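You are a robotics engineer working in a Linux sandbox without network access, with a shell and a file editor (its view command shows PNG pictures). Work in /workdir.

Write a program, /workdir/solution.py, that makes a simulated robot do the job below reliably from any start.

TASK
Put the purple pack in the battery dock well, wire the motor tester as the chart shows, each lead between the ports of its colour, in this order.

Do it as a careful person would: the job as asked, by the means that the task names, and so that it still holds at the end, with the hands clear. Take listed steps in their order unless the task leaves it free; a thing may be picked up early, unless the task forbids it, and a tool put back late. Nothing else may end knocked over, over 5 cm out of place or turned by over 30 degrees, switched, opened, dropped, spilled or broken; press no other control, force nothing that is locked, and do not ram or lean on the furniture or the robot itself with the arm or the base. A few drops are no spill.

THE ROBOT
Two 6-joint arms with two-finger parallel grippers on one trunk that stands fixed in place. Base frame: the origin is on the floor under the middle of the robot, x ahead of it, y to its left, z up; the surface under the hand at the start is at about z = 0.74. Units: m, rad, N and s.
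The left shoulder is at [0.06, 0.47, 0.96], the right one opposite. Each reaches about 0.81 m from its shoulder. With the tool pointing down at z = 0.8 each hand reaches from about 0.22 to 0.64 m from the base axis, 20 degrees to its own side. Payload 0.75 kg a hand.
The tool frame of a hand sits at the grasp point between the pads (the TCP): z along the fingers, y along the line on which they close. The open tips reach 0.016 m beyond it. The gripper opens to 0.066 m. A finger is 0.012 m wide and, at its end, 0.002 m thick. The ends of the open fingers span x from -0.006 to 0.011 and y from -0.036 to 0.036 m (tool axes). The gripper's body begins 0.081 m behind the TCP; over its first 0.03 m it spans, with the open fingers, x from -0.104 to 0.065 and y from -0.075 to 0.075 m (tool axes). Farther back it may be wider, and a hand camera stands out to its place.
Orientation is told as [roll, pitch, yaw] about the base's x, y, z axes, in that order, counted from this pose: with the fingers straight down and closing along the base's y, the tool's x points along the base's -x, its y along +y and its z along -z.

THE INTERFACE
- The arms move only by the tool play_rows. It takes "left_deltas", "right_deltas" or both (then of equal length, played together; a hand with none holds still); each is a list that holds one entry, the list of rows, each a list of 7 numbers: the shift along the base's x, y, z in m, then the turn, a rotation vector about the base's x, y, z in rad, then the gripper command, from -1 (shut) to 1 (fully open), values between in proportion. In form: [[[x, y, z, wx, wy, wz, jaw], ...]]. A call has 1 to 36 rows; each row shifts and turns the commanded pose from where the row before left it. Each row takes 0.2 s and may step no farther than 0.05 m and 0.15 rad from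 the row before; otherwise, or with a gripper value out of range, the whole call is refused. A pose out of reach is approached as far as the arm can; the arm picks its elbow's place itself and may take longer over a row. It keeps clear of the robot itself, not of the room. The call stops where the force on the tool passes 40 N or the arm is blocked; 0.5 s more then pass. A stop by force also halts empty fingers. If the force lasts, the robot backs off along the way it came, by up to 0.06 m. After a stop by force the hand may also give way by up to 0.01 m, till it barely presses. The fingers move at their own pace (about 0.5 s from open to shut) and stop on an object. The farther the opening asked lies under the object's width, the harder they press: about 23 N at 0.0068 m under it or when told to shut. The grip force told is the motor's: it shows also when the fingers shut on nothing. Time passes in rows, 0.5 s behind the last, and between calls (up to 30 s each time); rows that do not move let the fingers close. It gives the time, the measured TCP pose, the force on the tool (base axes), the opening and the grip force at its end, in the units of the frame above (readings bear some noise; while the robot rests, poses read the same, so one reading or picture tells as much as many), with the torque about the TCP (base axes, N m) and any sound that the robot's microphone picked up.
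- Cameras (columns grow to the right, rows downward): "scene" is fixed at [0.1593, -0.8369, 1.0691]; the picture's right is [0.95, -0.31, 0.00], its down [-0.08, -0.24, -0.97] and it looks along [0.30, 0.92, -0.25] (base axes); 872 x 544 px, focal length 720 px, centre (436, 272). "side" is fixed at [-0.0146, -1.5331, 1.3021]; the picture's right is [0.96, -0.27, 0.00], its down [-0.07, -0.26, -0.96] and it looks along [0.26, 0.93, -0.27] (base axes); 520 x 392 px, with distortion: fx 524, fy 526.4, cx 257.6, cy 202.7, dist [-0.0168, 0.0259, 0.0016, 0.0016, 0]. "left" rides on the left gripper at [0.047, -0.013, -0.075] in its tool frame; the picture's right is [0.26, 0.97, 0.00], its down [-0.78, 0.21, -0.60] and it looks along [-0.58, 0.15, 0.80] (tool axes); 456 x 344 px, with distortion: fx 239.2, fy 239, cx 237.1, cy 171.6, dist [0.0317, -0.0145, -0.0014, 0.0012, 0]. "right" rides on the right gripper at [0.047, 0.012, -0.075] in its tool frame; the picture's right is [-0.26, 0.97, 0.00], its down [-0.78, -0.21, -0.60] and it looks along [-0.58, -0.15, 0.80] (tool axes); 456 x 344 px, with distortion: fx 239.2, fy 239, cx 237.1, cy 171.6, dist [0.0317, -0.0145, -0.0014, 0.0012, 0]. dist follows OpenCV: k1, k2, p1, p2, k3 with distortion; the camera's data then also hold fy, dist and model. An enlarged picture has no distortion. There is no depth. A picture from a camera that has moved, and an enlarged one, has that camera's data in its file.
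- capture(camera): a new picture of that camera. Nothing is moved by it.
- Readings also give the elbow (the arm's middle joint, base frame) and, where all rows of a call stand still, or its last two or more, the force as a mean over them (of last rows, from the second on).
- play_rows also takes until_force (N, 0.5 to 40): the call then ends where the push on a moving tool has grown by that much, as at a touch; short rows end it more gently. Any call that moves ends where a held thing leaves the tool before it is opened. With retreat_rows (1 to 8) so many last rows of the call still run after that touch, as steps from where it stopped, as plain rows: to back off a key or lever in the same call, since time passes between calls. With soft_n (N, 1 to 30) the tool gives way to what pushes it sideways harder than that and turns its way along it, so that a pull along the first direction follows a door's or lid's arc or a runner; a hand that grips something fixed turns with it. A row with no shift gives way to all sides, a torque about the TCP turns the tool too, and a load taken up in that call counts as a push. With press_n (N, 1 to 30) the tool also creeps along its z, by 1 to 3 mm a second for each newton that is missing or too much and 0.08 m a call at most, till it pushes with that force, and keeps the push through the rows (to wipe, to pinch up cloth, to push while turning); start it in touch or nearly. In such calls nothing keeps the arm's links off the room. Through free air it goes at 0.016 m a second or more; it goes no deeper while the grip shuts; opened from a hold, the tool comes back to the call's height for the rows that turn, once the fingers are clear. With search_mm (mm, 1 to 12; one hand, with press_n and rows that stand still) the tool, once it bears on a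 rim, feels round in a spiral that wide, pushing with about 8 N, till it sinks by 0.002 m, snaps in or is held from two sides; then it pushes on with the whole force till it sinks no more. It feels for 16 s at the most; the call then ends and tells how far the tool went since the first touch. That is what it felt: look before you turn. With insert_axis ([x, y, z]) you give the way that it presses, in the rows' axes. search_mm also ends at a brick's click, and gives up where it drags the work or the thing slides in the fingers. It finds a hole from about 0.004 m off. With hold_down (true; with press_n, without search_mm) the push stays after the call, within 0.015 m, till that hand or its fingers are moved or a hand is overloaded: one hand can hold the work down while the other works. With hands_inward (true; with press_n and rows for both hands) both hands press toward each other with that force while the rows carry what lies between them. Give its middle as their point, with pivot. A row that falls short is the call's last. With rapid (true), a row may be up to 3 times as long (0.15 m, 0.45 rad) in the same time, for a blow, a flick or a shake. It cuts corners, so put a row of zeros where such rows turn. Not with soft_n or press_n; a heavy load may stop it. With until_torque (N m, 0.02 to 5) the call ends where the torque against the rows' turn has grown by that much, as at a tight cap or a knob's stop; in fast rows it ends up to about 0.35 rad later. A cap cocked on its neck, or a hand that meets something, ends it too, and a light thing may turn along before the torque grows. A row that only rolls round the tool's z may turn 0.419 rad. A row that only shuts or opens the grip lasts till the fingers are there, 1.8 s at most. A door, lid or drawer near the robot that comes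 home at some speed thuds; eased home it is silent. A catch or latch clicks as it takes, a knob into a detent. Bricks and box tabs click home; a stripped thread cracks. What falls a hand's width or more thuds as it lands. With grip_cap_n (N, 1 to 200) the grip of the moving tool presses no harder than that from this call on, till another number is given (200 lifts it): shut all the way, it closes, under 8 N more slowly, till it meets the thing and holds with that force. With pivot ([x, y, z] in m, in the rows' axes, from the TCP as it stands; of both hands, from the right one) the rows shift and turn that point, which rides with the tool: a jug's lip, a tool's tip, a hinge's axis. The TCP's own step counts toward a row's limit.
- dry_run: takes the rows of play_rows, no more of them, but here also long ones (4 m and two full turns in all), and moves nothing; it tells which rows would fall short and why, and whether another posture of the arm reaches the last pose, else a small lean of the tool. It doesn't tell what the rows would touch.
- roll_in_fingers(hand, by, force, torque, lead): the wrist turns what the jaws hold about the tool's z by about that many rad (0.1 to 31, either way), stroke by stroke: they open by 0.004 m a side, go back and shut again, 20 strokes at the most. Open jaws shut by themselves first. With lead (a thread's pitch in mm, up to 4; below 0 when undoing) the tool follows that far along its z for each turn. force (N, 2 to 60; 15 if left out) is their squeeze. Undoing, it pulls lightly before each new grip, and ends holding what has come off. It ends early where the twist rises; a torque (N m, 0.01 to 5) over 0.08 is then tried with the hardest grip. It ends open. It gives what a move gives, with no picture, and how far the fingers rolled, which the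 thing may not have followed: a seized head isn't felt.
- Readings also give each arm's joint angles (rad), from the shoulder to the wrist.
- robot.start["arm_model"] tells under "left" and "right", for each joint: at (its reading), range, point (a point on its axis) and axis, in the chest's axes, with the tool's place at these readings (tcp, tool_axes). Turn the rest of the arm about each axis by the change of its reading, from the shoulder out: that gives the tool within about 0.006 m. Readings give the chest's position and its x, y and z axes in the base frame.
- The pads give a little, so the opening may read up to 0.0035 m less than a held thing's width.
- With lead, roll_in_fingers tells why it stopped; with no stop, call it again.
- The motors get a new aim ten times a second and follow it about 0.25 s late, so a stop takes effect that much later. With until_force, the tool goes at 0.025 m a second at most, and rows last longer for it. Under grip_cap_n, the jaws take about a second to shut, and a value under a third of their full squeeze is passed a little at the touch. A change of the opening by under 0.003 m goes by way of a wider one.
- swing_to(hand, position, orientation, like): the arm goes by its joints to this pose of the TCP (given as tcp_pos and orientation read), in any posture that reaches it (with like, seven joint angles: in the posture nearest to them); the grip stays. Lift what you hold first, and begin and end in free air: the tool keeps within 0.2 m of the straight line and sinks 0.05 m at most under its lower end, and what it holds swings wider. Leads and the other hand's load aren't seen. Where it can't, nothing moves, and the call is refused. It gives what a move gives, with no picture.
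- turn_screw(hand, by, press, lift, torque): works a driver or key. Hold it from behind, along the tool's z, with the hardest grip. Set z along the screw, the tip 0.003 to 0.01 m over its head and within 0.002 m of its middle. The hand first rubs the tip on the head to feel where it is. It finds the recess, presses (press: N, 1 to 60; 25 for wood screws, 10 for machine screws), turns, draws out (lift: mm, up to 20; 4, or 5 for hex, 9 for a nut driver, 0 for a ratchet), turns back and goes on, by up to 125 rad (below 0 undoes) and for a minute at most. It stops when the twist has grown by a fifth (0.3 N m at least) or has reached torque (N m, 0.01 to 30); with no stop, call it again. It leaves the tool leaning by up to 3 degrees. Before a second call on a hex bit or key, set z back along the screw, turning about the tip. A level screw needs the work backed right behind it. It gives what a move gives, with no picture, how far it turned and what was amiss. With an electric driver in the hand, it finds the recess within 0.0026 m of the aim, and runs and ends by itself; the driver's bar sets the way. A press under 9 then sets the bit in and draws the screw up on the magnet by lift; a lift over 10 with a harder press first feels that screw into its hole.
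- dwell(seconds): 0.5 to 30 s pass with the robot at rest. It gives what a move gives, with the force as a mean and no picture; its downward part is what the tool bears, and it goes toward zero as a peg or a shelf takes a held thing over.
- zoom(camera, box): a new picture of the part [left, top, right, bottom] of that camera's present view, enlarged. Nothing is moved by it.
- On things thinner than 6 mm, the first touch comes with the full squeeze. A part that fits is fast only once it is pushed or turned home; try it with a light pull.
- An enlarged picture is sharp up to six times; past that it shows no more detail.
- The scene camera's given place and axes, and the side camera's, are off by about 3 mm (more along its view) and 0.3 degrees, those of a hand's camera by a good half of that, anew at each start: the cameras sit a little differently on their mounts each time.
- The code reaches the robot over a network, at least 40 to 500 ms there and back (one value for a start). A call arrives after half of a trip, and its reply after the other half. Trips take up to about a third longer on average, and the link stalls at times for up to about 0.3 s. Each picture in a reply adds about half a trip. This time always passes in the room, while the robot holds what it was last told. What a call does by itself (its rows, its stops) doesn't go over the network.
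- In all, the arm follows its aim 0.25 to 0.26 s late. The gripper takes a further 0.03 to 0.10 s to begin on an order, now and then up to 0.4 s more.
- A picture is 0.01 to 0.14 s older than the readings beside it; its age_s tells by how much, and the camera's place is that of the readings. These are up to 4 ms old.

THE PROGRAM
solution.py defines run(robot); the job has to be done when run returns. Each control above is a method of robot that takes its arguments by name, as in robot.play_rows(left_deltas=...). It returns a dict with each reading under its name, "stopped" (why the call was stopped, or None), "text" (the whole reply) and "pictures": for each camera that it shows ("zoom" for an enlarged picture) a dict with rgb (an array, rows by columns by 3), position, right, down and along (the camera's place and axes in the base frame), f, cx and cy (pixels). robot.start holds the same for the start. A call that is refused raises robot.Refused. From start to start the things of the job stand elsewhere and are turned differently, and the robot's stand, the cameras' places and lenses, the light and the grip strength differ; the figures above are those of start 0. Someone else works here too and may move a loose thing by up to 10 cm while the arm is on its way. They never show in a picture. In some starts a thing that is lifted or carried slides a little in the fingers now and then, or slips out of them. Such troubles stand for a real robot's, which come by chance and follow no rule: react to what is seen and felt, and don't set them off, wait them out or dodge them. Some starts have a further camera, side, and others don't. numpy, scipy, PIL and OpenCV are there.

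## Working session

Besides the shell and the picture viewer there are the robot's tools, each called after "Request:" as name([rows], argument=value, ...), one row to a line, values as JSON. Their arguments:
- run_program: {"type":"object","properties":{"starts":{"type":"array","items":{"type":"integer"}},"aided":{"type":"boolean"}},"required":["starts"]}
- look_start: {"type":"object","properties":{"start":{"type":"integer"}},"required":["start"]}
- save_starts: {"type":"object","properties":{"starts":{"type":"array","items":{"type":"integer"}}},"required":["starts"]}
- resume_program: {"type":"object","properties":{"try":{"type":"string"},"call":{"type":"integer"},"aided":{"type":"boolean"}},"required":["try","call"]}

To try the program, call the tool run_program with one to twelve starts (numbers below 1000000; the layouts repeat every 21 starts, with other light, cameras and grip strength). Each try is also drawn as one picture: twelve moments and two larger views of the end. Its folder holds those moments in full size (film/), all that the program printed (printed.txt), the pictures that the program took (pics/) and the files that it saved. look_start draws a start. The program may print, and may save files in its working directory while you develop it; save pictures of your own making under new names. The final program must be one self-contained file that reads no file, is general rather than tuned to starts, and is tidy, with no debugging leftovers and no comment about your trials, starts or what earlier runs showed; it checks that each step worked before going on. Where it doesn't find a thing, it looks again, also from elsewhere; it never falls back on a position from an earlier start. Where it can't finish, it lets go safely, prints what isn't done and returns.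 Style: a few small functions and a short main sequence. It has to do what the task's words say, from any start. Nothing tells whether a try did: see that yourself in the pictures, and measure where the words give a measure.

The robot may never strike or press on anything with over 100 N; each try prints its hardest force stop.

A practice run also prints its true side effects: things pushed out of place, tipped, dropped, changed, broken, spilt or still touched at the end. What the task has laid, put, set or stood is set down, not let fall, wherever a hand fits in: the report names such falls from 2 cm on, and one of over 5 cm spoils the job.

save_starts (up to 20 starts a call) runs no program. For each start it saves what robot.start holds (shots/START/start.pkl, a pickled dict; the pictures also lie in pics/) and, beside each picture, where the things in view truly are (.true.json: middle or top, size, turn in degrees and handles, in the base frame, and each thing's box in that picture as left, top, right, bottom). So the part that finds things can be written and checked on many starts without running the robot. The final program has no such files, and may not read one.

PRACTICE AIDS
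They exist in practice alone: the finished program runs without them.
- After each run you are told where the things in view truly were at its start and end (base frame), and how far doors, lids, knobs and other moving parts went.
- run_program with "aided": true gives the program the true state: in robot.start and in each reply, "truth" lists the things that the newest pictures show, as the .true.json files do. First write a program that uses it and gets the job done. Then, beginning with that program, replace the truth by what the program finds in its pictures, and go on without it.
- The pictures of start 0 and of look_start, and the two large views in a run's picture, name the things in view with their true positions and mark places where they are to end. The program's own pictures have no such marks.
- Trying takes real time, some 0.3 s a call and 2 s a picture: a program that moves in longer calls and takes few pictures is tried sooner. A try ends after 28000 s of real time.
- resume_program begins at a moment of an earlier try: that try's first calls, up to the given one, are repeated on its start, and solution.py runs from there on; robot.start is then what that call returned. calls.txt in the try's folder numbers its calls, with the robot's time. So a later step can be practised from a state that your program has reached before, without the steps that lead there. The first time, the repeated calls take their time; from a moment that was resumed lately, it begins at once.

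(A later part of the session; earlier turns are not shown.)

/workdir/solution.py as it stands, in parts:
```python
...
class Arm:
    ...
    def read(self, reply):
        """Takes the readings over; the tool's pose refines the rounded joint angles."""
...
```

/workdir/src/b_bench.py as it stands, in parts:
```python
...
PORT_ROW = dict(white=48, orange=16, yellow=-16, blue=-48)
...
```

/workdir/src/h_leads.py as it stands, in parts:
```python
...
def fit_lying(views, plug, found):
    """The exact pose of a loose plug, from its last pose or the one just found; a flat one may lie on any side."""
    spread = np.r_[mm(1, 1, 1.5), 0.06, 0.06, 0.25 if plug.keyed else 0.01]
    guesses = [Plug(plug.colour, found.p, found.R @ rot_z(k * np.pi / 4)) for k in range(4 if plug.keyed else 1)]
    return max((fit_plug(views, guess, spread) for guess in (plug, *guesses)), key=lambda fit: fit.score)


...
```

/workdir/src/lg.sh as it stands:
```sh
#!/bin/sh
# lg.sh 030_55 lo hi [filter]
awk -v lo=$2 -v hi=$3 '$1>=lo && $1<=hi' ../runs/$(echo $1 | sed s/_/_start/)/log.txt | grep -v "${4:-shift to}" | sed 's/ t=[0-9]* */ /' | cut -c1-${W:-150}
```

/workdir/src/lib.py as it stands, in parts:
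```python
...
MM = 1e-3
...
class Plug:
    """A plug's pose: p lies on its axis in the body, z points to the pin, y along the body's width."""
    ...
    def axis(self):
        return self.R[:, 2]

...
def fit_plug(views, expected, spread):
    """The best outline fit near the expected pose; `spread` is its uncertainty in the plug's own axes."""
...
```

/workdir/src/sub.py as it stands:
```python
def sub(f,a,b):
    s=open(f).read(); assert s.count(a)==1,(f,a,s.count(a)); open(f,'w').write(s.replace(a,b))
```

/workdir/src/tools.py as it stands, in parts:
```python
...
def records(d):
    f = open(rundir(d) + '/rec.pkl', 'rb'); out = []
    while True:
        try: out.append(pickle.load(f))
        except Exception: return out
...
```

```bash
cd /workdir/src; W=175 sh lg.sh 041_225 409 457 'shift to' | grep -v 'grasp plan right' | cut -c1-165 | head -70
```

```text
409 == PLUG blue tester cpu 38
411 look left pic 93 364 corr [0.0 -0.1 -0.0] at [-157.5 362.9 150.1] -75/0/0 gap 65.8
413 look left pic 94 221 corr [0.0 -0.0 0.1] at [-165.2 347.0 131.3] 10/0/0 gap 65.8
413 found [-105.9 373.6 5.7] az166 dip1 s0.61 err [10.5 -2.6 -0.3] 178d | [-0.9 244.4 30.2] az-56 dip42 s0.26 | [-74.3 363.9 8.4] az-20 dip-0 s0.19
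413 grasp plan left 1.2 [-105.9 373.6 7.1] -14/1/0 slant 90
413 grasp plan left inf False
413 chosen left [-105.9 373.6 5.7]
413 grasp plan left 1.2 [-105.9 373.6 7.1] -14/1/0 slant 90
415 look left pic 95 88 corr [0.0 -0.2 0.1] at [-107.6 371.5 61.7] -14/1/0 gap 21.6
415 found [-105.7 373.5 5.3] az165 dip3 s0.63 err [10.6 -2.6 -0.7] 177d | [-73.8 363.6 8.6] az-21 dip-5 s0.18
415 fit [-107.5 374.0 5.0] az165 dip-0 s0.45 err [8.8 -2.2 -1.0] 180d
415 grasp plan left 1.2 [-107.5 374.0 7.1] -15/0/0 slant 90
417 look left pic 96 18 corr [0.1 0.2 -0.1] at [-108.2 370.5 28.4] -15/0/0 gap 21.6
417 found [-107.5 375.1 4.5] az165 dip0 s0.63 err [8.8 -1.1 -1.5] 180d
417 fit [-107.7 373.8 5.1] az166 dip-0 s0.48 err [8.6 -2.4 -0.9] 179d
417 grasp plan left 1.2 [-107.7 373.8 7.1] -14/0/0 slant 90
419 nudge to [-107.7 373.8 11.1] off [-0.4 -0.2 0.7]
420 push 0.0 to [-107.7 373.8 7.1] off [-0.8 -0.4 1.4] F [2.2, -1.0, 0.9] gap 21.6
421 grip 0 gap 10.0 [-108.3 373.9 8.3]
423 look left pic 97 24 corr [0.1 -0.0 -0.1] at [-108.4 377.7 43.6] -14/-1/0 gap 10.0
423 held [3.2 0.2 13.3] slant 90 yaw 0.0 s0.41 tip err [-45.7 11.8 -0.3] true slant -92
423 plan_pivot 0.0 [-75.4 180.0 29.0] 0/5/0
425 look left pic 98 66 corr [-0.3 0.1 0.2] at [-80.9 183.9 50.2] 0/5/0 gap 10.0
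426 nudge to [-63.0 180.0 34.0] off [0.7 0.9 -0.1]
427 grip 0 gap 10.4 [-79.4 181.6 46.8]
428 push 0.0 to [-63.0 180.0 34.0] off [-1.1 1.8 -1.3] F [-3.9, 5.3, 1.1] gap 10.4
429 push 0.0 to [-63.0 180.0 34.0] off [0.4 -0.4 0.0] F [0.9, -0.2, 0.7] gap 10.4
430 push 0.2 to [-63.0 180.0 34.0] off [-0.5 -0.1 1.8] F [-3.7, 4.1, 4.2] gap 10.4
431 push 0.9 to [-63.0 180.0 34.0] off [-1.0 -0.4 3.3] F [-3.1, 3.4, 5.0] gap 10.7
432 push 1.7 to [-63.0 180.0 34.0] off [-1.5 -1.1 3.3] F [-2.6, 2.8, 4.7] gap 10.7
433 push 2.4 to [-63.0 180.0 34.0] off [-3.9 -1.6 -1.1] F [-5.3, 6.3, 3.3] gap 11.0
434 push 2.5 to [-63.0 180.0 34.0] off [-5.6 -2.2 -1.9] F [-4.2, 3.6, 2.3] gap 10.5
435 grip 0 gap 9.7 [-80.3 177.5 21.4]
436 ! {'stopped': 'stopped in row 3 (left hand): the force on the tool passed its limit at 40 N (the readings are from after the stop); the commanded pose is now the
437 ** SETBACK stopped in row 3 (left hand): the force on the tool passed its limit at 40 N (the readings are from after the stop); the commanded pose is now the mea
438 plan_release 0.0 [-173.4 231.8 14.9] 0/0/0
441 grip 22 gap 21.9 [-171.7 229.2 14.7]
442 == PLUG blue tester cpu 41
445 look left pic 99 343 corr [-0.1 0.3 -0.0] at [-168.9 260.0 134.2] -66/-2/0 gap 66.2
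447 look left pic 100 236 corr [-0.1 -0.1 0.2] at [-185.8 223.4 135.6] 16/0/-1 gap 65.8
447 found [-3.3 160.8 39.5] az-25 dip-10 s0.43 | [-29.4 176.3 39.7] az147 dip-0 s0.36 | [-34.5 263.5 38.4] az35 dip-3 s0.33 err [13.5 -18.5 -10.1] 93d
447 grasp plan left 2.3 [-3.8 160.8 43.5] 154/-20/-10 slant 80
447 grasp plan left 1.9 [-29.7 176.2 42.9] -35/10/10 slant 100
447 grasp plan left inf False
447 grasp plan left 0.0 [-105.7 224.2 41.0] 60/25/0 slant 46
447 chosen left [-3.3 160.8 39.5]
447 grasp plan left 2.3 [-3.8 160.8 43.5] 154/-20/-10 slant 80
449 look left pic 101 116 corr [-0.2 -0.3 -0.1] at [-26.9 155.8 100.7] 154/-21/-10 gap 22.2
449 found 
449 ** SETBACK the plug is not where it was
449 == PLUG blue tester cpu 42
451 look left pic 102 199 corr [0.0 -0.1 0.2] at [-24.2 209.3 182.8] -70/15/0 gap 66.1
453 look left pic 103 167 corr [0.0 -0.0 -0.0] at [-27.4 189.9 164.1] 16/0/-15 gap 66.1
453 found [-105.5 246.2 24.6] az134 dip82 s0.31 err [5.5 -9.8 6.8] 52d | [-83.8 295.7 6.1] az-134 dip4 s0.29 | [-69.9 300.3 38.0] az48 dip1 s0.23 err [-21.9 18.3 -10
453 grasp plan left 0.0 [-105.5 246.2 24.6] -20/39/5 slant 46
453 grasp plan left 3.7 [-84.3 295.2 8.2] 46/34/0 slant 120
453 grasp plan left 0.3 [-69.9 300.3 38.0] -114/-40/26 slant 46
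453 chosen left [-105.5 246.2 24.6]
453 grasp plan left 0.0 [-105.5 246.2 24.6] -20/39/5 slant 46
455 look left pic 104 83 corr [0.3 0.6 -0.1] at [-138.3 251.7 66.5] -19/39/5 gap 22.4
455 found [-120.9 271.5 25.5] az64 dip31 s0.43 err [-11.6 -1.2 11.3] 26d | [-101.4 237.3 35.8] az-88 dip78 s0.22 | [-107.4 249.2 18.4] az-69 dip8 s0.18 err [1.8 -23.
455 fit [-120.6 270.3 25.1] az59 dip33 s0.18 err [-11.3 -2.5 10.9] 22d
455 grasp plan left 0.9 [-120.6 270.3 25.1] -112/-10/11 slant 46
457 look left pic 105 38 corr [0.0 0.2 0.0] at [-126.4 269.2 43.4] -112/-10/11 gap 22.4
457 found [-126.6 267.5 31.2] az111 dip1 s0.33
457 fit [-124.8 268.1 32.4] az111 dip0 s0.27
457 ** SETBACK the plug's outline is unclear
457 == PLUG blue tester cpu 44
457 == PULL
457 == REGRIP
```

```bash
cd /workdir/src; for r in 223 224 226 227 239; do echo "-- $r"; grep -B7 'SETBACK no pose to grasp' ../runs/041_start$r/log.txt | grep -v 'look\|found\|--' | sed 's/ t=[0-9]* */ /' | cut -c1-130; done
```

```text
-- 223
55 grasp plan left 3.3 [-85.2 38.1 11.9] -97/24/17 slant 110
57 fit [-83.8 35.1 7.5] az89 dip6 s0.45 roll38 err [0.2 -0.9 3.5] 6d
57 grasp plan left inf False
57 ** SETBACK no pose to grasp from
138 fit [-19.1 119.8 38.9] az-173 dip-4 s0.55 roll2 err [-0.1 0.5 0.9] 4d
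138 grasp plan left 2.7 [-20.6 119.7 42.4] 9/36/-3 slant 130
140 fit [-18.3 119.5 38.4] az-172 dip-3 s0.38 roll5 err [0.8 0.3 0.4] 3d
140 grasp plan left inf False
140 ** SETBACK no pose to grasp from
-- 224
564 grasp plan left 4.8 [-230.2 -134.2 9.6] 99/-13/10 slant 80
566 fit [-231.1 -133.4 5.6] az-82 dip-1 s0.56
566 grasp plan left inf False
566 ** SETBACK no pose to grasp from
-- 226
110 grasp plan right 8.7 [19.9 131.2 49.7] -47/-22/46 slant 110
110 chosen left [-44.0 125.6 45.4]
110 grasp plan left 2.7 [-45.2 125.8 47.5] 21/27/-16 slant 90
112 fit [-37.1 122.8 39.4] az-174 dip-2 s0.50 roll13 err [-0.1 -0.4 1.4] 2d
112 grasp plan left inf False
112 ** SETBACK no pose to grasp from
-- 227
105 grasp plan right inf False
105 chosen left [-33.4 125.1 42.7]
105 grasp plan left 3.8 [-35.0 125.4 45.6] 21/37/-20 slant 130
108 fit [-34.6 125.2 39.8] az-174 dip-3 s0.53 roll-3 err [-0.6 0.0 1.8] 3d
108 grasp plan left inf False
108 ** SETBACK no pose to grasp from
525 grasp plan right 5.3 [-271.6 349.7 27.6] -140/17/-53 slant 52
528 fit [-264.8 350.6 5.4] az90 dip0 s0.44 err [0.2 0.6 -0.6] 1d
528 grasp plan right inf False
528 ** SETBACK no pose to grasp from
-- 239
58 fit [-174.2 139.0 4.7] az91 dip7 s0.45 roll-5 err [0.7 0.0 0.7] 7d
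58 grasp plan left 1.3 [-174.5 138.9 8.2] -88/-3/5 slant 80
60 fit [-174.1 139.1 6.0] az92 dip-3 s0.48 roll42 err [0.8 0.1 2.0] 3d
60 grasp plan left inf False
60 ** SETBACK no pose to grasp from
```

```bash
cd /workdir/src; python3 see.py 041_225 93-100,103-105 4 1; grep -A3 '^43[4-7] ' ../runs/041_start225/calls.txt | head -8; python3 - <<'E'
from tools import *
for r in records('041_225'):
    if r['kind']=='call' and 433<=r['n']<=438: print(r['n'],r['name'],r['r'].get('left_tcp_pos'),r['r'].get('left_contact_force'),r['r'].get('left_finger_gap'),[ (t['centre'],t['yaw'],t['tilt']) for t in r['truth'] if t['name']=='blue plug'])
E
```

```text
434 584.4 s play_rows
435 585.9 s play_rows
436 587.1 s play_rows
437 588.1 s swing_to
438 589.6 s play_rows
439 592.8 s play_rows
440 594.3 s play_rows
433 play_rows [0.4153, 0.0276, 0.7772] [-5.3, 6.3, 3.3] 0.011 [([0.409, 0.027, 0.763], -59.0, 53), ([0.444, 0.13, 0.784], 137.0, 1)]
434 play_rows [0.4142, 0.0269, 0.7732] [-4.2, 3.6, 2.3] 0.0105 [([0.408, 0.026, 0.759], -59.0, 53), ([0.444, 0.13, 0.784], 137.0, 1)]
435 play_rows [0.4145, 0.0267, 0.7725] [-1.7, 0.3, 3.8] 0.0097 [([0.408, 0.026, 0.758], -59.0, 53), ([0.444, 0.13, 0.784], 137.0, 1)]
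436 play_rows [0.4107, 0.0293, 0.7713] [-1.3, 2.9, -0.3] 0.0097 [([0.404, 0.029, 0.757], -59.0, 53), ([0.444, 0.13, 0.784], 141.0, 1)]
437 swing_to [0.4103, 0.0292, 0.7714] [1.3, -0.5, -1.1] 0.0097 [([0.404, 0.029, 0.757], -59.0, 54), ([0.444, 0.13, 0.784], 141.0, 1)]
438 play_rows [0.4098, 0.0308, 0.7941] [-0.3, 1.0, -3.9] 0.0097 [([0.403, 0.03, 0.78], -59.0, 54), ([0.444, 0.13, 0.784], 141.0, 1)]
```

View /workdir/v/a.png

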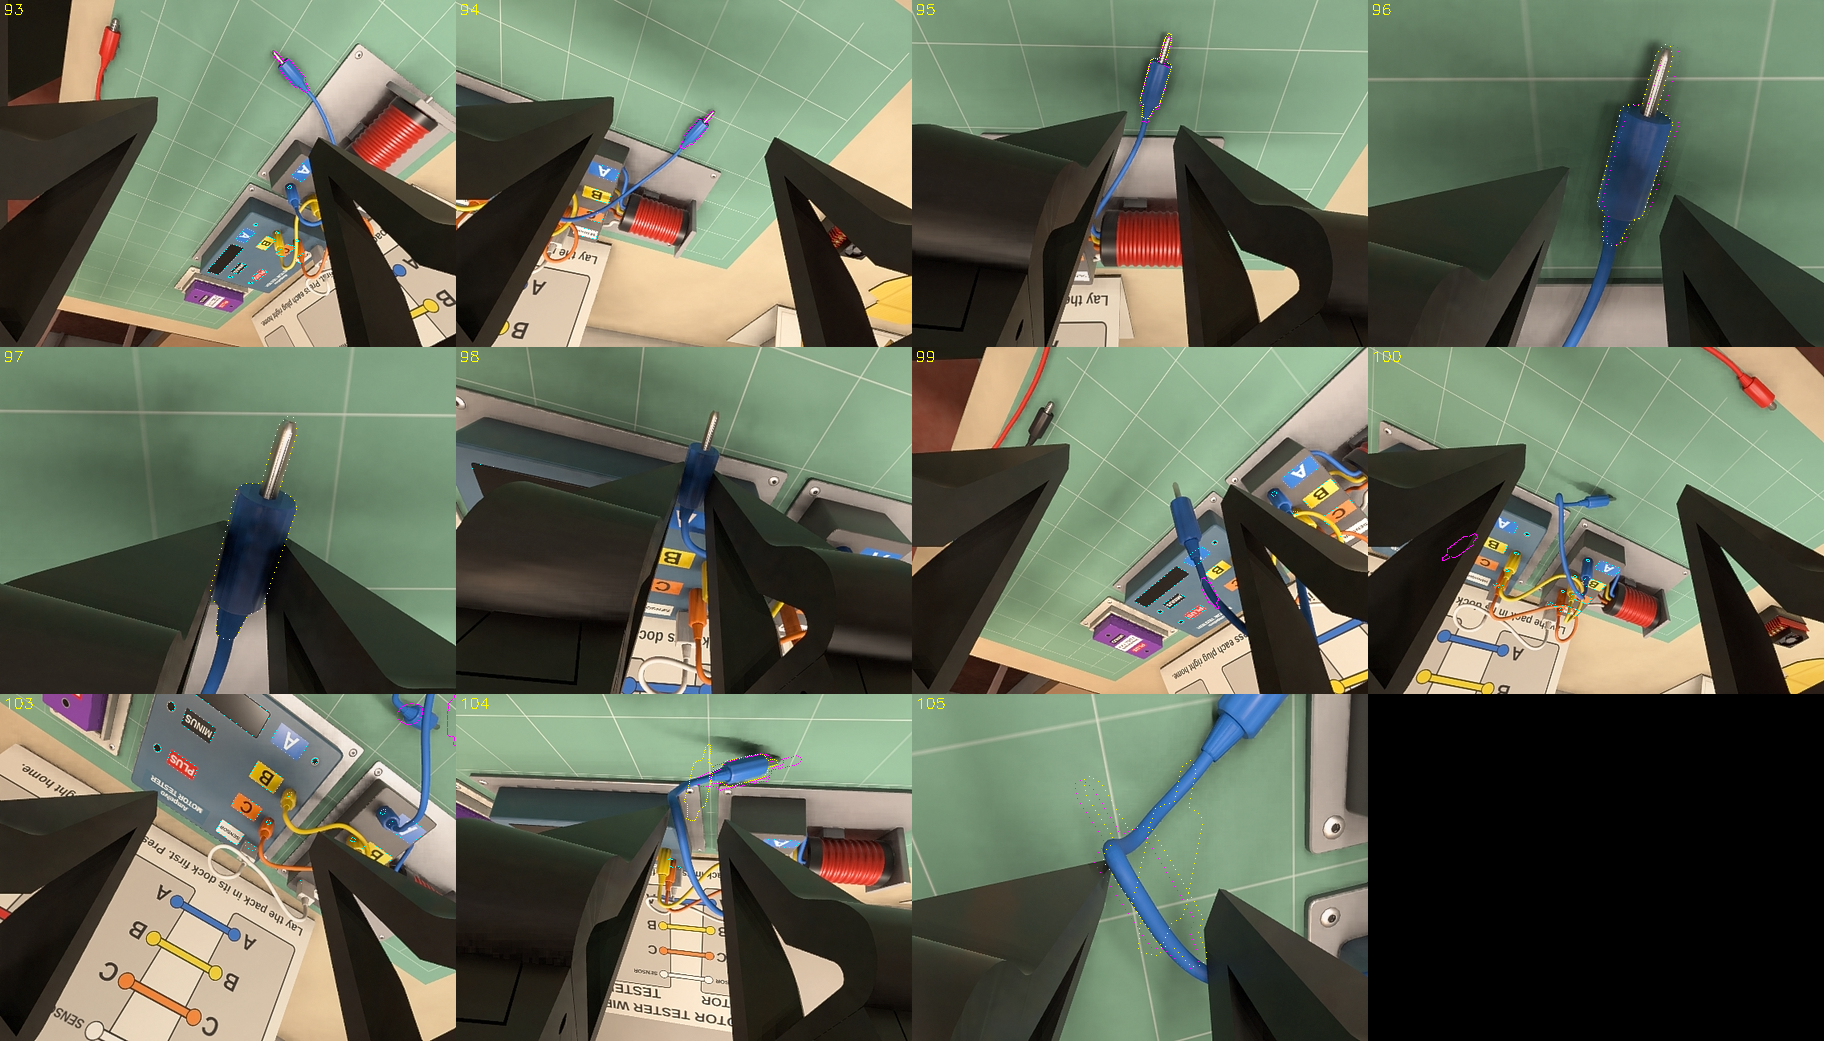

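```bash
cd /workdir/src; f(){ W=140 sh lg.sh $1 $2 $3 'shift to\|push\|nudge\|look\|grip \|grasp plan right\|found'; }; f 041_229 115 205; echo; f 041_239 133 190; echo; f 041_227 385 432;  W=140 sh lg.sh 041_227 407 428 | grep 'push\|HOME'
```

```text
115 fit [-36.9 120.7 38.5] az-173 dip-0 s0.65 roll4 err [0.1 -0.6 0.5] 0d
115 grasp plan left 1.9 [-37.8 120.7 42.5] 9/20/-5 slant 110
117 fit [-37.5 120.7 39.3] az-173 dip-0 s0.59 roll1 err [-0.5 -0.5 1.3] 0d
117 grasp plan left 2.3 [-38.4 120.7 41.7] 7/20/-1 slant 110
124 held [4.0 -0.4 12.6] slant 110 yaw 0.0 s0.54 tip err [-0.6 -0.7 0.0] true slant 110
124 plan_pivot 0.0 [-75.4 200.0 29.0] 0/5/0
138 held [4.6 -0.4 8.9] slant 59 yaw -0.3 s0.56 tip err [0.3 0.2 0.1] true slant 59
138 plan_pivot 0.0 [-75.4 200.0 29.0] 0/5/0
152 held [4.7 -0.4 9.0] slant 57 yaw -0.2 s0.54 tip err [-0.4 -0.1 -0.1] true slant 57
157 held [4.6 -0.9 8.8] slant 58 yaw -0.4 s0.55 tip err [-0.3 0.1 0.1] true slant 57
157 plan_pivot 0.0 [-75.4 200.0 29.0] 0/5/0
171 held [4.6 -0.5 8.6] slant 57 yaw -0.2 s0.61 tip err [-0.1 0.0 0.5] true slant 57
176 held [4.8 -0.6 9.4] slant 59 yaw -0.3 s0.52 tip err [0.6 0.3 -0.5] true slant 60
176 plan_pivot 0.0 [-75.4 200.0 29.0] 0/5/0
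191 held [5.3 -0.4 8.6] slant 49 yaw 0.0 s0.59 tip err [-0.1 0.3 0.6] true slant 49
196 held [5.2 -0.6 9.0] slant 49 yaw 0.1 s0.49 tip err [0.8 0.1 -0.6] true slant 49
198 held [4.9 -0.4 8.2] slant 49 yaw 0.1 s0.58 tip err [0.3 -0.4 0.5] true slant 50
205 IN HOLE [-0.2 0.4 -3.8]

133 grasp plan left 1.7 [22.8 148.3 40.8] 54/0/0 slant 90
133 grasp plan left 2.1 [-68.8 226.3 31.0] -41/25/39 slant 40
133 grasp plan left 1.0 [75.9 243.6 17.2] -134/-3/0 slant 46
133 chosen left [22.8 148.3 38.8]
133 grasp plan left 1.7 [22.8 148.3 40.8] 54/0/0 slant 90
135 fit [22.7 147.7 37.7] az-127 dip-2 s0.53 roll-1 err [2.9 3.3 -0.3] 178d
135 grasp plan left 2.0 [22.5 148.0 42.0] 53/-2/-7 slant 90
137 fit [22.7 148.6 38.3] az-127 dip-1 s0.38 roll18 err [3.0 4.1 0.3] 179d
137 grasp plan left 4.6 [22.8 148.6 40.8] 53/-1/2 slant 90
143 held [6.5 0.5 10.2] slant 90 yaw -2.2 s0.42 tip err [-20.0 -37.3 1.5] true slant -92
143 plan_pivot 0.0 [-75.4 200.0 29.0] 0/5/0
158 held [6.9 0.1 9.0] slant 61 yaw -0.1 s0.57 tip err [-35.0 0.5 0.4] true slant -52
158 plan_pivot 0.0 [-75.4 200.0 29.0] 0/5/0
173 held [7.0 -0.2 9.2] slant 60 yaw 0.0 s0.58 tip err [-35.2 -0.3 0.2] true slant -51
173 ** SETBACK no pose to plug in from
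174 plan_release 1.4 [-91.5 237.2 15.3] 0/0/0
178 == PLUG white motor cpu 26
182 grasp plan left 0.3 [-92.5 238.7 14.7] -4/-5/0 slant 52
182 grasp plan left 1.2 [-8.9 213.7 40.8] -8/0/0 slant 90
182 chosen left [-92.5 238.7 14.7]
182 grasp plan left 0.3 [-92.5 238.7 14.7] -4/-5/0 slant 52
184 fit [-90.6 238.8 13.4] az172 dip33 s0.55 roll-4 err [2.2 0.5 1.4] 119d
184 grasp plan left 0.7 [-90.6 238.8 13.4] -6/-5/4 slant 52
186 fit [-89.7 238.6 12.0] az171 dip29 s0.60 roll-0 err [3.0 0.3 0.1] 123d
186 grasp plan left 1.4 [-89.7 238.6 12.0] -9/-9/0 slant 52

385 held [3.8 -0.3 9.3] slant 58 yaw -0.4 s0.53 tip err [-1.5 0.4 0.5] true slant 57
391 IN HOLE [-0.1 0.1 -4.1]
397 ! {'heard': 'snap'}
397 HOME 6.0 [-0.3 -0.2 -14.0]
401 == I
404 seated HIGH yellow motor [0.0 0.0 2.7] [-16.0 282.0 50.7] az158 dip89 s0.36 err [-0.1 -0.0 -0.8] 1d
404 seated True yellow tester [-0.2 0.3 0.6] [-16.2 212.3 48.6] az-79 dip89 s0.61 err [-0.1 0.2 0.1] 1d
407 seated HIGH yellow motor [0.0 -0.2 3.1] [-16.0 281.8 51.1] az48 dip90 s0.50 err [-0.0 -0.3 -0.4] 1d
407 == PLUG yellow motor cpu 44
407 == REGRIP
425 HOME 17.0 [-2.0 -0.8 -17.2]
429 == I
432 seated True yellow motor [0.3 -0.1 0.4] [-15.7 281.9 48.4] az114 dip89 s0.36 err [0.3 -0.1 -0.1] 1d
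432 seated True yellow tester [-0.3 0.7 0.5] [-16.3 212.7 48.5] az-69 dip88 s0.58 err [-0.1 -0.4 -0.0] 1d
432 == PLUG blue motor cpu 45
432 grasp plan left 0.4 [-126.2 262.7 8.3] 89/-36/0 slant 52
432 grasp plan left 1.2 [-121.9 486.0 9.7] -93/-26/0 slant 70
432 chosen left [-126.2 262.7 6.8]
432 grasp plan left 0.4 [-126.2 262.7 8.3] 89/-36/0 slant 52
415 push 0.0 to [-16.0 282.0 48.0] off [-3.6 -3.2 1.5] F [-7.8, 6.3, 4.9] gap 21.7
416 push 0.0 to [-16.0 282.0 48.0] off [-2.6 -2.6 0.9] F [-7.4, 6.8, 5.2] gap 21.6
417 push 0.0 to [-16.0 282.0 48.0] off [-2.1 -2.6 0.5] F [-6.5, 6.6, 3.7] gap 21.7
419 push 2.0 to [-16.0 282.0 16.6] off [1.2 -1.3 2.7] F [-1.8, 0.5, 9.0] gap 10.4
420 push 4.5 to [-16.0 282.0 16.8] off [0.4 -1.5 2.7] F [1.1, -1.5, 10.3] gap 10.1
421 push 7.0 to [-16.0 282.0 16.9] off [-2.5 -0.4 2.0] F [-7.3, 0.4, 15.6] gap 10.0
422 push 9.5 to [-16.0 282.0 16.4] off [-2.0 -0.9 1.7] F [-9.6, 1.0, 17.0] gap 10.0
423 push 12.0 to [-16.0 282.0 15.6] off [-2.0 -0.8 2.3] F [-10.5, -0.2, 17.0] gap 10.1
424 push 14.5 to [-16.0 282.0 15.4] off [-2.1 -0.9 2.3] F [-12.2, 1.3, 20.4] gap 10.1
425 push 17.0 to [-16.0 282.0 15.2] off [-2.0 -0.8 1.5] F [-14.1, 1.0, 23.6] gap 10.1
425 HOME 17.0 [-2.0 -0.8 -17.2]
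426 push 17.0 to [-16.0 282.0 15.3] off [-2.1 -0.6 1.3] F [-13.0, 0.9, 22.5] gap 10.1
427 push 2.5 to [-19.4 282.6 45.1] off [-1.1 -0.2 -0.2] F [-0.6, 0.4, 7.5] gap 10.1
```

```bash
cd /workdir/src; W=140 sh lg.sh 041_227 322 352 'shift to\|nudge\|grasp plan\|found' | tail -32; grep -n 'look' ../runs/041_start227/log.txt | awk '$1 ~ /:(3[3-9][0-9]|4[0-3][0-9])$/ {printf "%s:%s ", $1, $6}' | sed -E 's/[0-9]+:([0-9]+:[0-9]+)/\1/g'
```

```text
322 grip 0 gap 9.9 [-77.7 292.6 22.4]
324 look left pic 80 31 corr [-0.0 0.0 -0.1] at [-97.4 293.7 63.2] 0/5/0 gap 9.9
324 held [5.5 -0.1 10.7] slant 52 yaw -0.3 s0.52 tip err [0.3 0.6 -0.4] true slant 52
328 look left pic 81 56 corr [0.3 0.4 -0.0] at [-60.4 280.8 87.3] 1/51/-1 gap 9.9
330 look left pic 82 49 corr [0.0 -0.1 0.1] at [-16.0 283.5 82.2] -1/51/1 gap 9.9
331 look left pic 83 29 corr [0.1 0.0 0.1] at [-15.8 283.5 82.3] -1/51/1 gap 9.9
331 held [6.4 -1.2 10.2] slant 52 yaw -0.5 s0.53 tip err [-0.9 0.4 -0.4] true slant 52
333 look left pic 84 32 corr [0.1 -0.0 0.1] at [-14.4 281.8 74.3] 0/52/0 gap 9.9
333 held [6.4 -0.0 10.4] slant 52 yaw -0.3 s0.52 tip err [-0.3 -0.2 -0.5] true slant 52
339 push 1.5 to [-15.7 282.4 29.5] off [-0.9 0.0 -1.6] F [-0.8, 1.4, 3.9] gap 9.9
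339 IN HOLE [-0.7 0.4 -6.1]
340 push 2.0 to [-16.0 282.0 25.4] off [-0.2 0.3 -0.2] F [-2.2, 3.4, 5.8] gap 9.9
341 push 2.0 to [-16.0 282.0 22.7] off [-0.5 0.1 1.6] F [-3.0, 4.0, 8.6] gap 9.9
342 push 4.5 to [-16.0 282.0 21.9] off [-0.4 0.0 1.8] F [-1.9, 2.9, 10.1] gap 9.9
343 push 7.0 to [-16.0 282.0 21.2] off [-0.6 0.2 0.6] F [-1.6, 3.2, 12.8] gap 9.9
344 push 7.0 to [-16.0 282.0 19.3] off [-0.6 0.1 2.1] F [-4.0, 6.0, 13.3] gap 9.9
345 ! {'heard': 'snap'}
345 push 9.5 to [-16.0 282.0 18.9] off [-0.4 0.3 2.0] F [-2.2, 3.4, 14.3] gap 9.9
345 HOME 9.5 [-0.4 0.3 -13.1]
346 push 12.0 to [-16.0 282.0 19.4] off [-0.3 0.1 1.9] F [-1.5, 5.4, 17.5] gap 9.9
347 push 2.5 to [-13.8 283.2 51.5] off [-0.2 0.1 0.6] F [1.0, 0.9, 8.0] gap 9.9
348 grip 19 gap 18.9 [-14.0 283.3 52.0]
349 == PLUG yellow tester cpu 39
351 look left pic 85 289 corr [-0.4 -0.4 0.1] at [-133.0 351.3 150.5] -75/0/0 gap 65.9
330:82 331:83 333:84 351:85 353:86 355:87 357:88 364:89 366:90 378:91 380:92 382:93 383:94 385:95 403:96 404:97 406:98 407:99 409:100 411:101 431:102 432:103 434:104 436:105 438:106 
```

```bash
cd /workdir/src; cat > t_tmp.py <<'E'
from tools import *
import sys
def track(run,colour,lo,hi):
    last=None
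    for r in records(run):
        if r['kind']=='call' and lo<=r['n']<=hi and r['truth']:
            o=r['origin']; ps=[np.array(t['centre'])-o for t in r['truth'] if t['name']==colour+' plug']
            ps=[p for p in ps if abs(p[1]-.282)<.004 and abs(p[0]-PORT_ROW[colour]*MM)<.004]
            z=ps and round(ps[0][2]*1e3)
            if z!=last and z!=[]: print(r['n'],r['name'],z,r['r'].get('heard'),r['r'].get('left_contact_force'),end=' | ')
            if z!=[]: last=z
    print()
track('041_227','yellow',338,432)
E
python3 t_tmp.py; python3 see.py 041_227 85,86,90,91,92,93,95,97,99,101,103 4 1
```

```text
338 play_rows 56 None [-0.9, 0.0, 2.6] | 339 play_rows 52 None [-0.8, 1.4, 3.9] | 340 play_rows 49 None [-2.2, 3.4, 5.8] | 342 play_rows 48 None [-1.9, 2.9, 10.1] | 343 play_rows 46 None [-1.6, 3.2, 12.8] | 345 play_rows 45 snap [-2.2, 3.4, 14.3] | 347 play_rows 46 None [1.0, 0.9, 8.0] | 379 play_rows 47 None [0.2, -1.4, 1.3] | 421 play_rows 45 None [-7.3, 0.4, 15.6] | 425 play_rows 44 None [-14.1, 1.0, 23.6] | 
```

View /workdir/v/a.png

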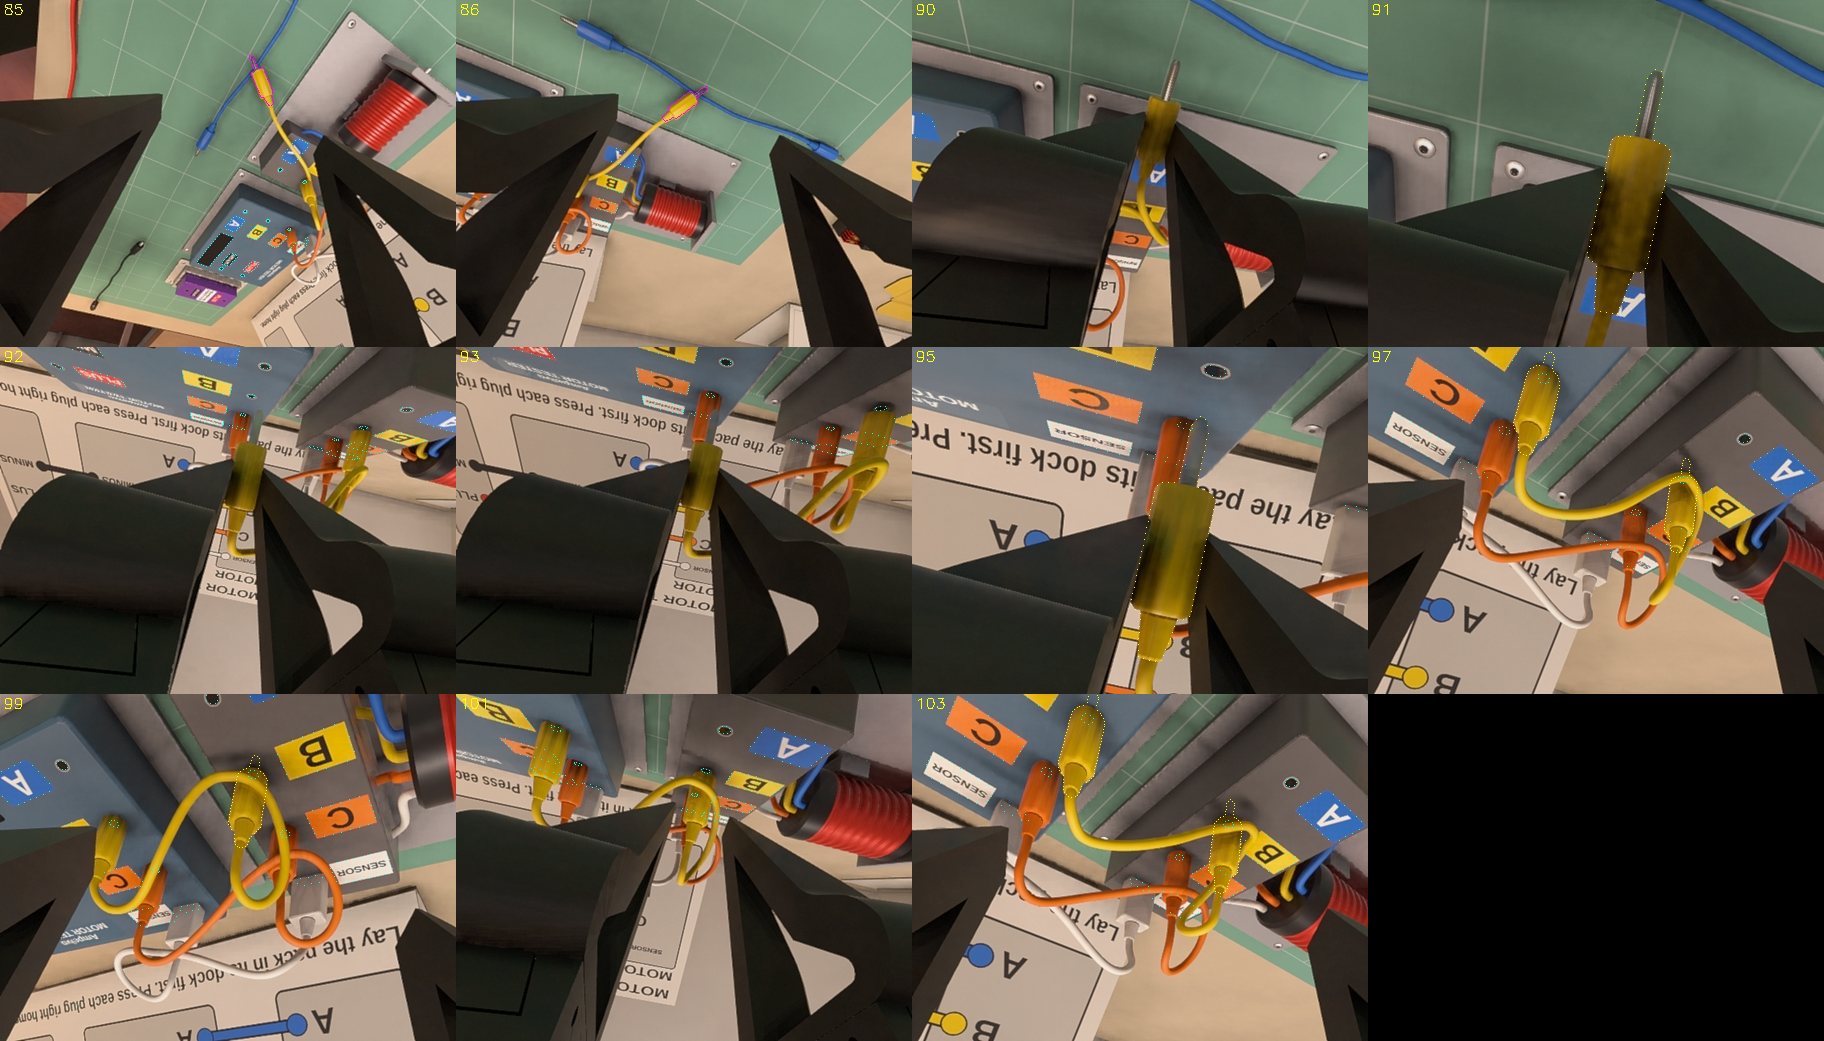

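```bash
cd /workdir/src; python3 - <<'E'
from sub import sub
sub('h_leads.py','''    """The exact pose of a loose plug, from its last pose or the one just found; a flat one may lie on any side."""
''','''    """The exact pose of a loose plug, from its last pose or the one just found.

    A flat one may be rolled any way, but unless it hangs it is likelier to lie on a side than on a corner.
    """
''')
sub('h_leads.py','''    return max((fit_plug(views, guess, spread) for guess in (plug, *guesses)), key=lambda fit: fit.score)
''','''    fits = [fit_plug(views, guess, spread) for guess in (plug, *guesses)]
    return max(fits, key=lambda fit: fit.score - 0.2 * abs(fit.R[2, 0] * fit.R[2, 1]) * (abs(fit.axis[2]) < 0.25))
''')
E
cat > t_tmp.py <<'E'
from tools import *
import itertools as it
for d in sorted(glob.glob('/workdir/runs/04[1]*')+glob.glob('/workdir/runs/038*')):
    R=[r for r in records(d) if r['kind']=='fit' and r['plug'][0]=='white' and not r['local']]; out=[]
    for n,g in it.groupby(R,key=lambda r:r['n']):
        fits=[Plug(*r['plug']) for r in g]
        if len(fits)!=5: continue
        roll=lambda f:'%.0f/%.2f'%(np.degrees(np.arcsin(f.R[2,1])),f.score)
        a=max(fits,key=lambda f:f.score); b=max(fits,key=lambda fit: fit.score - 0.2 * abs(fit.R[2, 0] * fit.R[2, 1]) * (abs(fit.axis[2]) < 0.25))
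        if a is not b or abs(a.R[2,1])>.25: out.append('%d: %s->%s%s'%(n,roll(a),roll(b),' hang'*int(abs(a.axis[2])>.25)))
    print(d[-3:],' | '.join(out))
E
python3 t_tmp.py
```

```text
212 109: 5/0.58->3/0.58
213 
214 
215 96: 89/0.57->89/0.57 | 98: 88/0.54->88/0.54 | 150: 89/0.56->89/0.56 | 152: 88/0.62->88/0.62 | 235: 86/0.61->86/0.61 | 237: 85/0.49->85/0.49 | 393: 60/0.55->60/0.55 hang | 395: 52/0.65->52/0.65 hang
216 59: 44/0.50->-8/0.48
217 271: 83/0.47->83/0.47 | 273: 87/0.46->87/0.46 | 352: 87/0.65->87/0.65 | 354: 89/0.60->89/0.60 | 434: 88/0.62->88/0.62 | 436: 89/0.63->89/0.63 | 526: 28/0.31->28/0.31 hang | 528: 30/0.36->30/0.36 hang
218 59: 44/0.47->44/0.47 | 107: 84/0.46->84/0.46 | 109: 85/0.48->85/0.48 | 160: 82/0.40->82/0.40 | 163: 87/0.49->87/0.49 | 213: 84/0.59->84/0.59 | 215: 84/0.49->84/0.49 | 303: 52/0.53->52/0.53 hang | 305: 46/0.66->46/0.66 hang
219 61: 46/0.57->-1/0.53
220 
221 116: 29/0.55->29/0.55 hang | 118: 31/0.58->31/0.58 hang
222 82: 42/0.57->42/0.57 | 88: 45/0.61->45/0.61 | 143: 9/0.50->2/0.48
228 68: 44/0.48->-5/0.45
223 57: 38/0.45->-1/0.42 | 84: 46/0.57->-2/0.54
224 58: 45/0.49->-6/0.41 | 60: 43/0.42->43/0.42 | 72: 46/0.54->-4/0.54
225 
226 112: 13/0.50->-9/0.50 | 139: 17/0.66->17/0.66 hang
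227 
228 
229 
230 
231 
236 
238 86: 47/0.50->-6/0.49 | 88: 57/0.45->-6/0.45
239 60: 42/0.48->-3/0.48 | 66: 42/0.49->-6/0.45 | 68: 44/0.44->44/0.44 | 137: 18/0.38->6/0.35
```

```bash
cd /workdir/src; cat [a-h]_*.py > /workdir/solution.py; cp /workdir/solution.py ../dev/final42.py; mkdir -p ../dev/old42; cp [a-h]_*.py ../dev/old42/; cd ..; python3 -m py_compile solution.py; python3 -m pyflakes solution.py 2>&1 | head; wc -l solution.py; grep -n -i -E 'truth|pickle|open\(|debug|trial|\bruns?\b|start [0-9]|TODO' solution.py; python3 - <<'E'
import ast,re
s=open('/workdir/solution.py').read(); t=ast.parse(s)
names=[n.name for n in ast.walk(t) if isinstance(n,(ast.FunctionDef,ast.ClassDef))]+[x.id for n in t.body if isinstance(n,ast.Assign) for tg in n.targets for x in ast.walk(tg) if isinstance(x,ast.Name)]
print('unused',[n for n in names if len(re.findall(r'\b'+n+r'\b',s))<2]); print('longest',sorted(((n.end_lineno-n.lineno+1,n.name) for n in ast.walk(t) if isinstance(n,ast.FunctionDef)),reverse=True)[:6]); print(max(map(len,s.split('\n'))))
E
sed -n 1,112p solution.py
```

```text
python3.13: No module named pyflakes
1834 solution.py
549:        run = np.r_[0, np.cumsum(np.linalg.norm(sides[k], axis=1))]
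550:        where = np.interp(np.arange(pitch / 2, min(run[-1], 120 * pitch), pitch), run, np.arange(len(run)))
1824:def run(robot):
unused []
longest [(29, 'locate'), (28, 'plan_grasp'), (26, 'find_plugs'), (24, 'fit_plug'), (23, 'find_pack'), (22, 'wire_next')]
131
"""Lays the battery pack in its dock and wires the motor tester.

Everything is worked out in the bench frame: its origin is the middle of the dock
on the table, and its axes are those of the robot's base. The hand cameras are
located against a model of the bench, which also calibrates the arms as they go.
"""
import contextlib
import copy
import itertools
from dataclasses import dataclass, field

import cv2
import numpy as np
from scipy.spatial.transform import Rotation

MM = 1e-3
TABLE = 0.74
X, Y, UP = np.eye(3)


class Setback(Exception):
    """A step did not work; the caller may look again and retry."""


# ---------------------------------------------------------------- geometry

def mm(*values):
    return np.array(values, float) * MM


def ramp(x, low, high):
    return np.clip((x - low) / (high - low), 0, 1)


def unit(v):
    return v / (np.linalg.norm(v, axis=-1, keepdims=True) + 1e-12)


def rot(vector):
    return Rotation.from_rotvec(vector).as_matrix()


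def rotvec(R):
    return Rotation.from_matrix(R).as_rotvec()


def angle(a, b):
    return np.arccos(np.clip(((a * b).sum() - 1) / 2, -1, 1))


def rot_y(a):
    c, s = np.cos(a), np.sin(a)
    return np.array([[c, 0, s], [0, 1.0, 0], [-s, 0, c]])


def rot_z(a):
    c, s = np.cos(a), np.sin(a)
    return np.array([[c, -s, 0], [s, c, 0], [0, 0, 1.0]])


FINGERS_DOWN = np.diag([-1.0, 1, -1])


def tool(heading, lean, roll=0):
    """Tool axes, from degrees. The camera faces the heading; leaning points the fingers that way."""
    return Rotation.from_euler("xyz", [roll, -lean, heading], degrees=True).as_matrix() @ FINGERS_DOWN


def frame(axis, across):
    """Axes with z along `axis` and y as near to `across` as can be."""
    x = unit(np.cross(across, axis))
    return np.stack([x, np.cross(axis, x), axis], -1)


UPPER_ARM, FOREARM, HAND, KINK = 0.30594, 0.3, 0.1997, 0.1974


def shoulder(side):
    return np.array([0.06, -0.47 * side, 0.96])


def forward(q, side):
    """Tool pose in the base frame; side is -1 for the left arm and 1 for the right."""
    waist = rot_z(side * q[0])
    fore = waist @ rot_y(q[1] + q[2])
    R = fore @ rot_z(side * q[3]) @ rot_y(q[4]) @ rot_z(side * q[5])
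    upper = (waist @ rot_y(q[1] + KINK))[:, 2]
    return shoulder(side) + UPPER_ARM * upper + FOREARM * fore[:, 2] + HAND * R[:, 2], R


def inverse(p, R, side):
    """Joint angles for the pose; what lies too far away is approached from the shoulder."""
    wrist = p - HAND * R[:, 2] - shoulder(side)
    d = np.clip(np.linalg.norm(wrist), 0.1, 0.6)
    azimuth, polar = np.arctan2(wrist[1], wrist[0]), np.arccos(unit(wrist)[2])
    upper = polar - np.arccos((UPPER_ARM**2 + d * d - FOREARM**2) / (2 * UPPER_ARM * d))
    fore = polar + np.arccos((FOREARM**2 + d * d - UPPER_ARM**2) / (2 * FOREARM * d))
    W = (rot_z(azimuth) @ rot_y(fore)).T @ R
    return np.array([side * azimuth, upper - KINK, fore - upper + KINK, side * np.arctan2(W[1, 2], W[0, 2]),
                     np.arccos(np.clip(W[2, 2], -1, 1)), side * np.arctan2(W[2, 1], -W[2, 0])])


def difference(a, b):
    """The shift and turn that lead from pose b to pose a."""
    return np.r_[a[0] - b[0], rotvec(a[1] @ b[1].T)]


def jacobian(pose_of, x):
    here = pose_of(x)
    return np.array([difference(pose_of(x + step), here) for step in np.eye(len(x)) * 1e-6]).T / 1e-6
```

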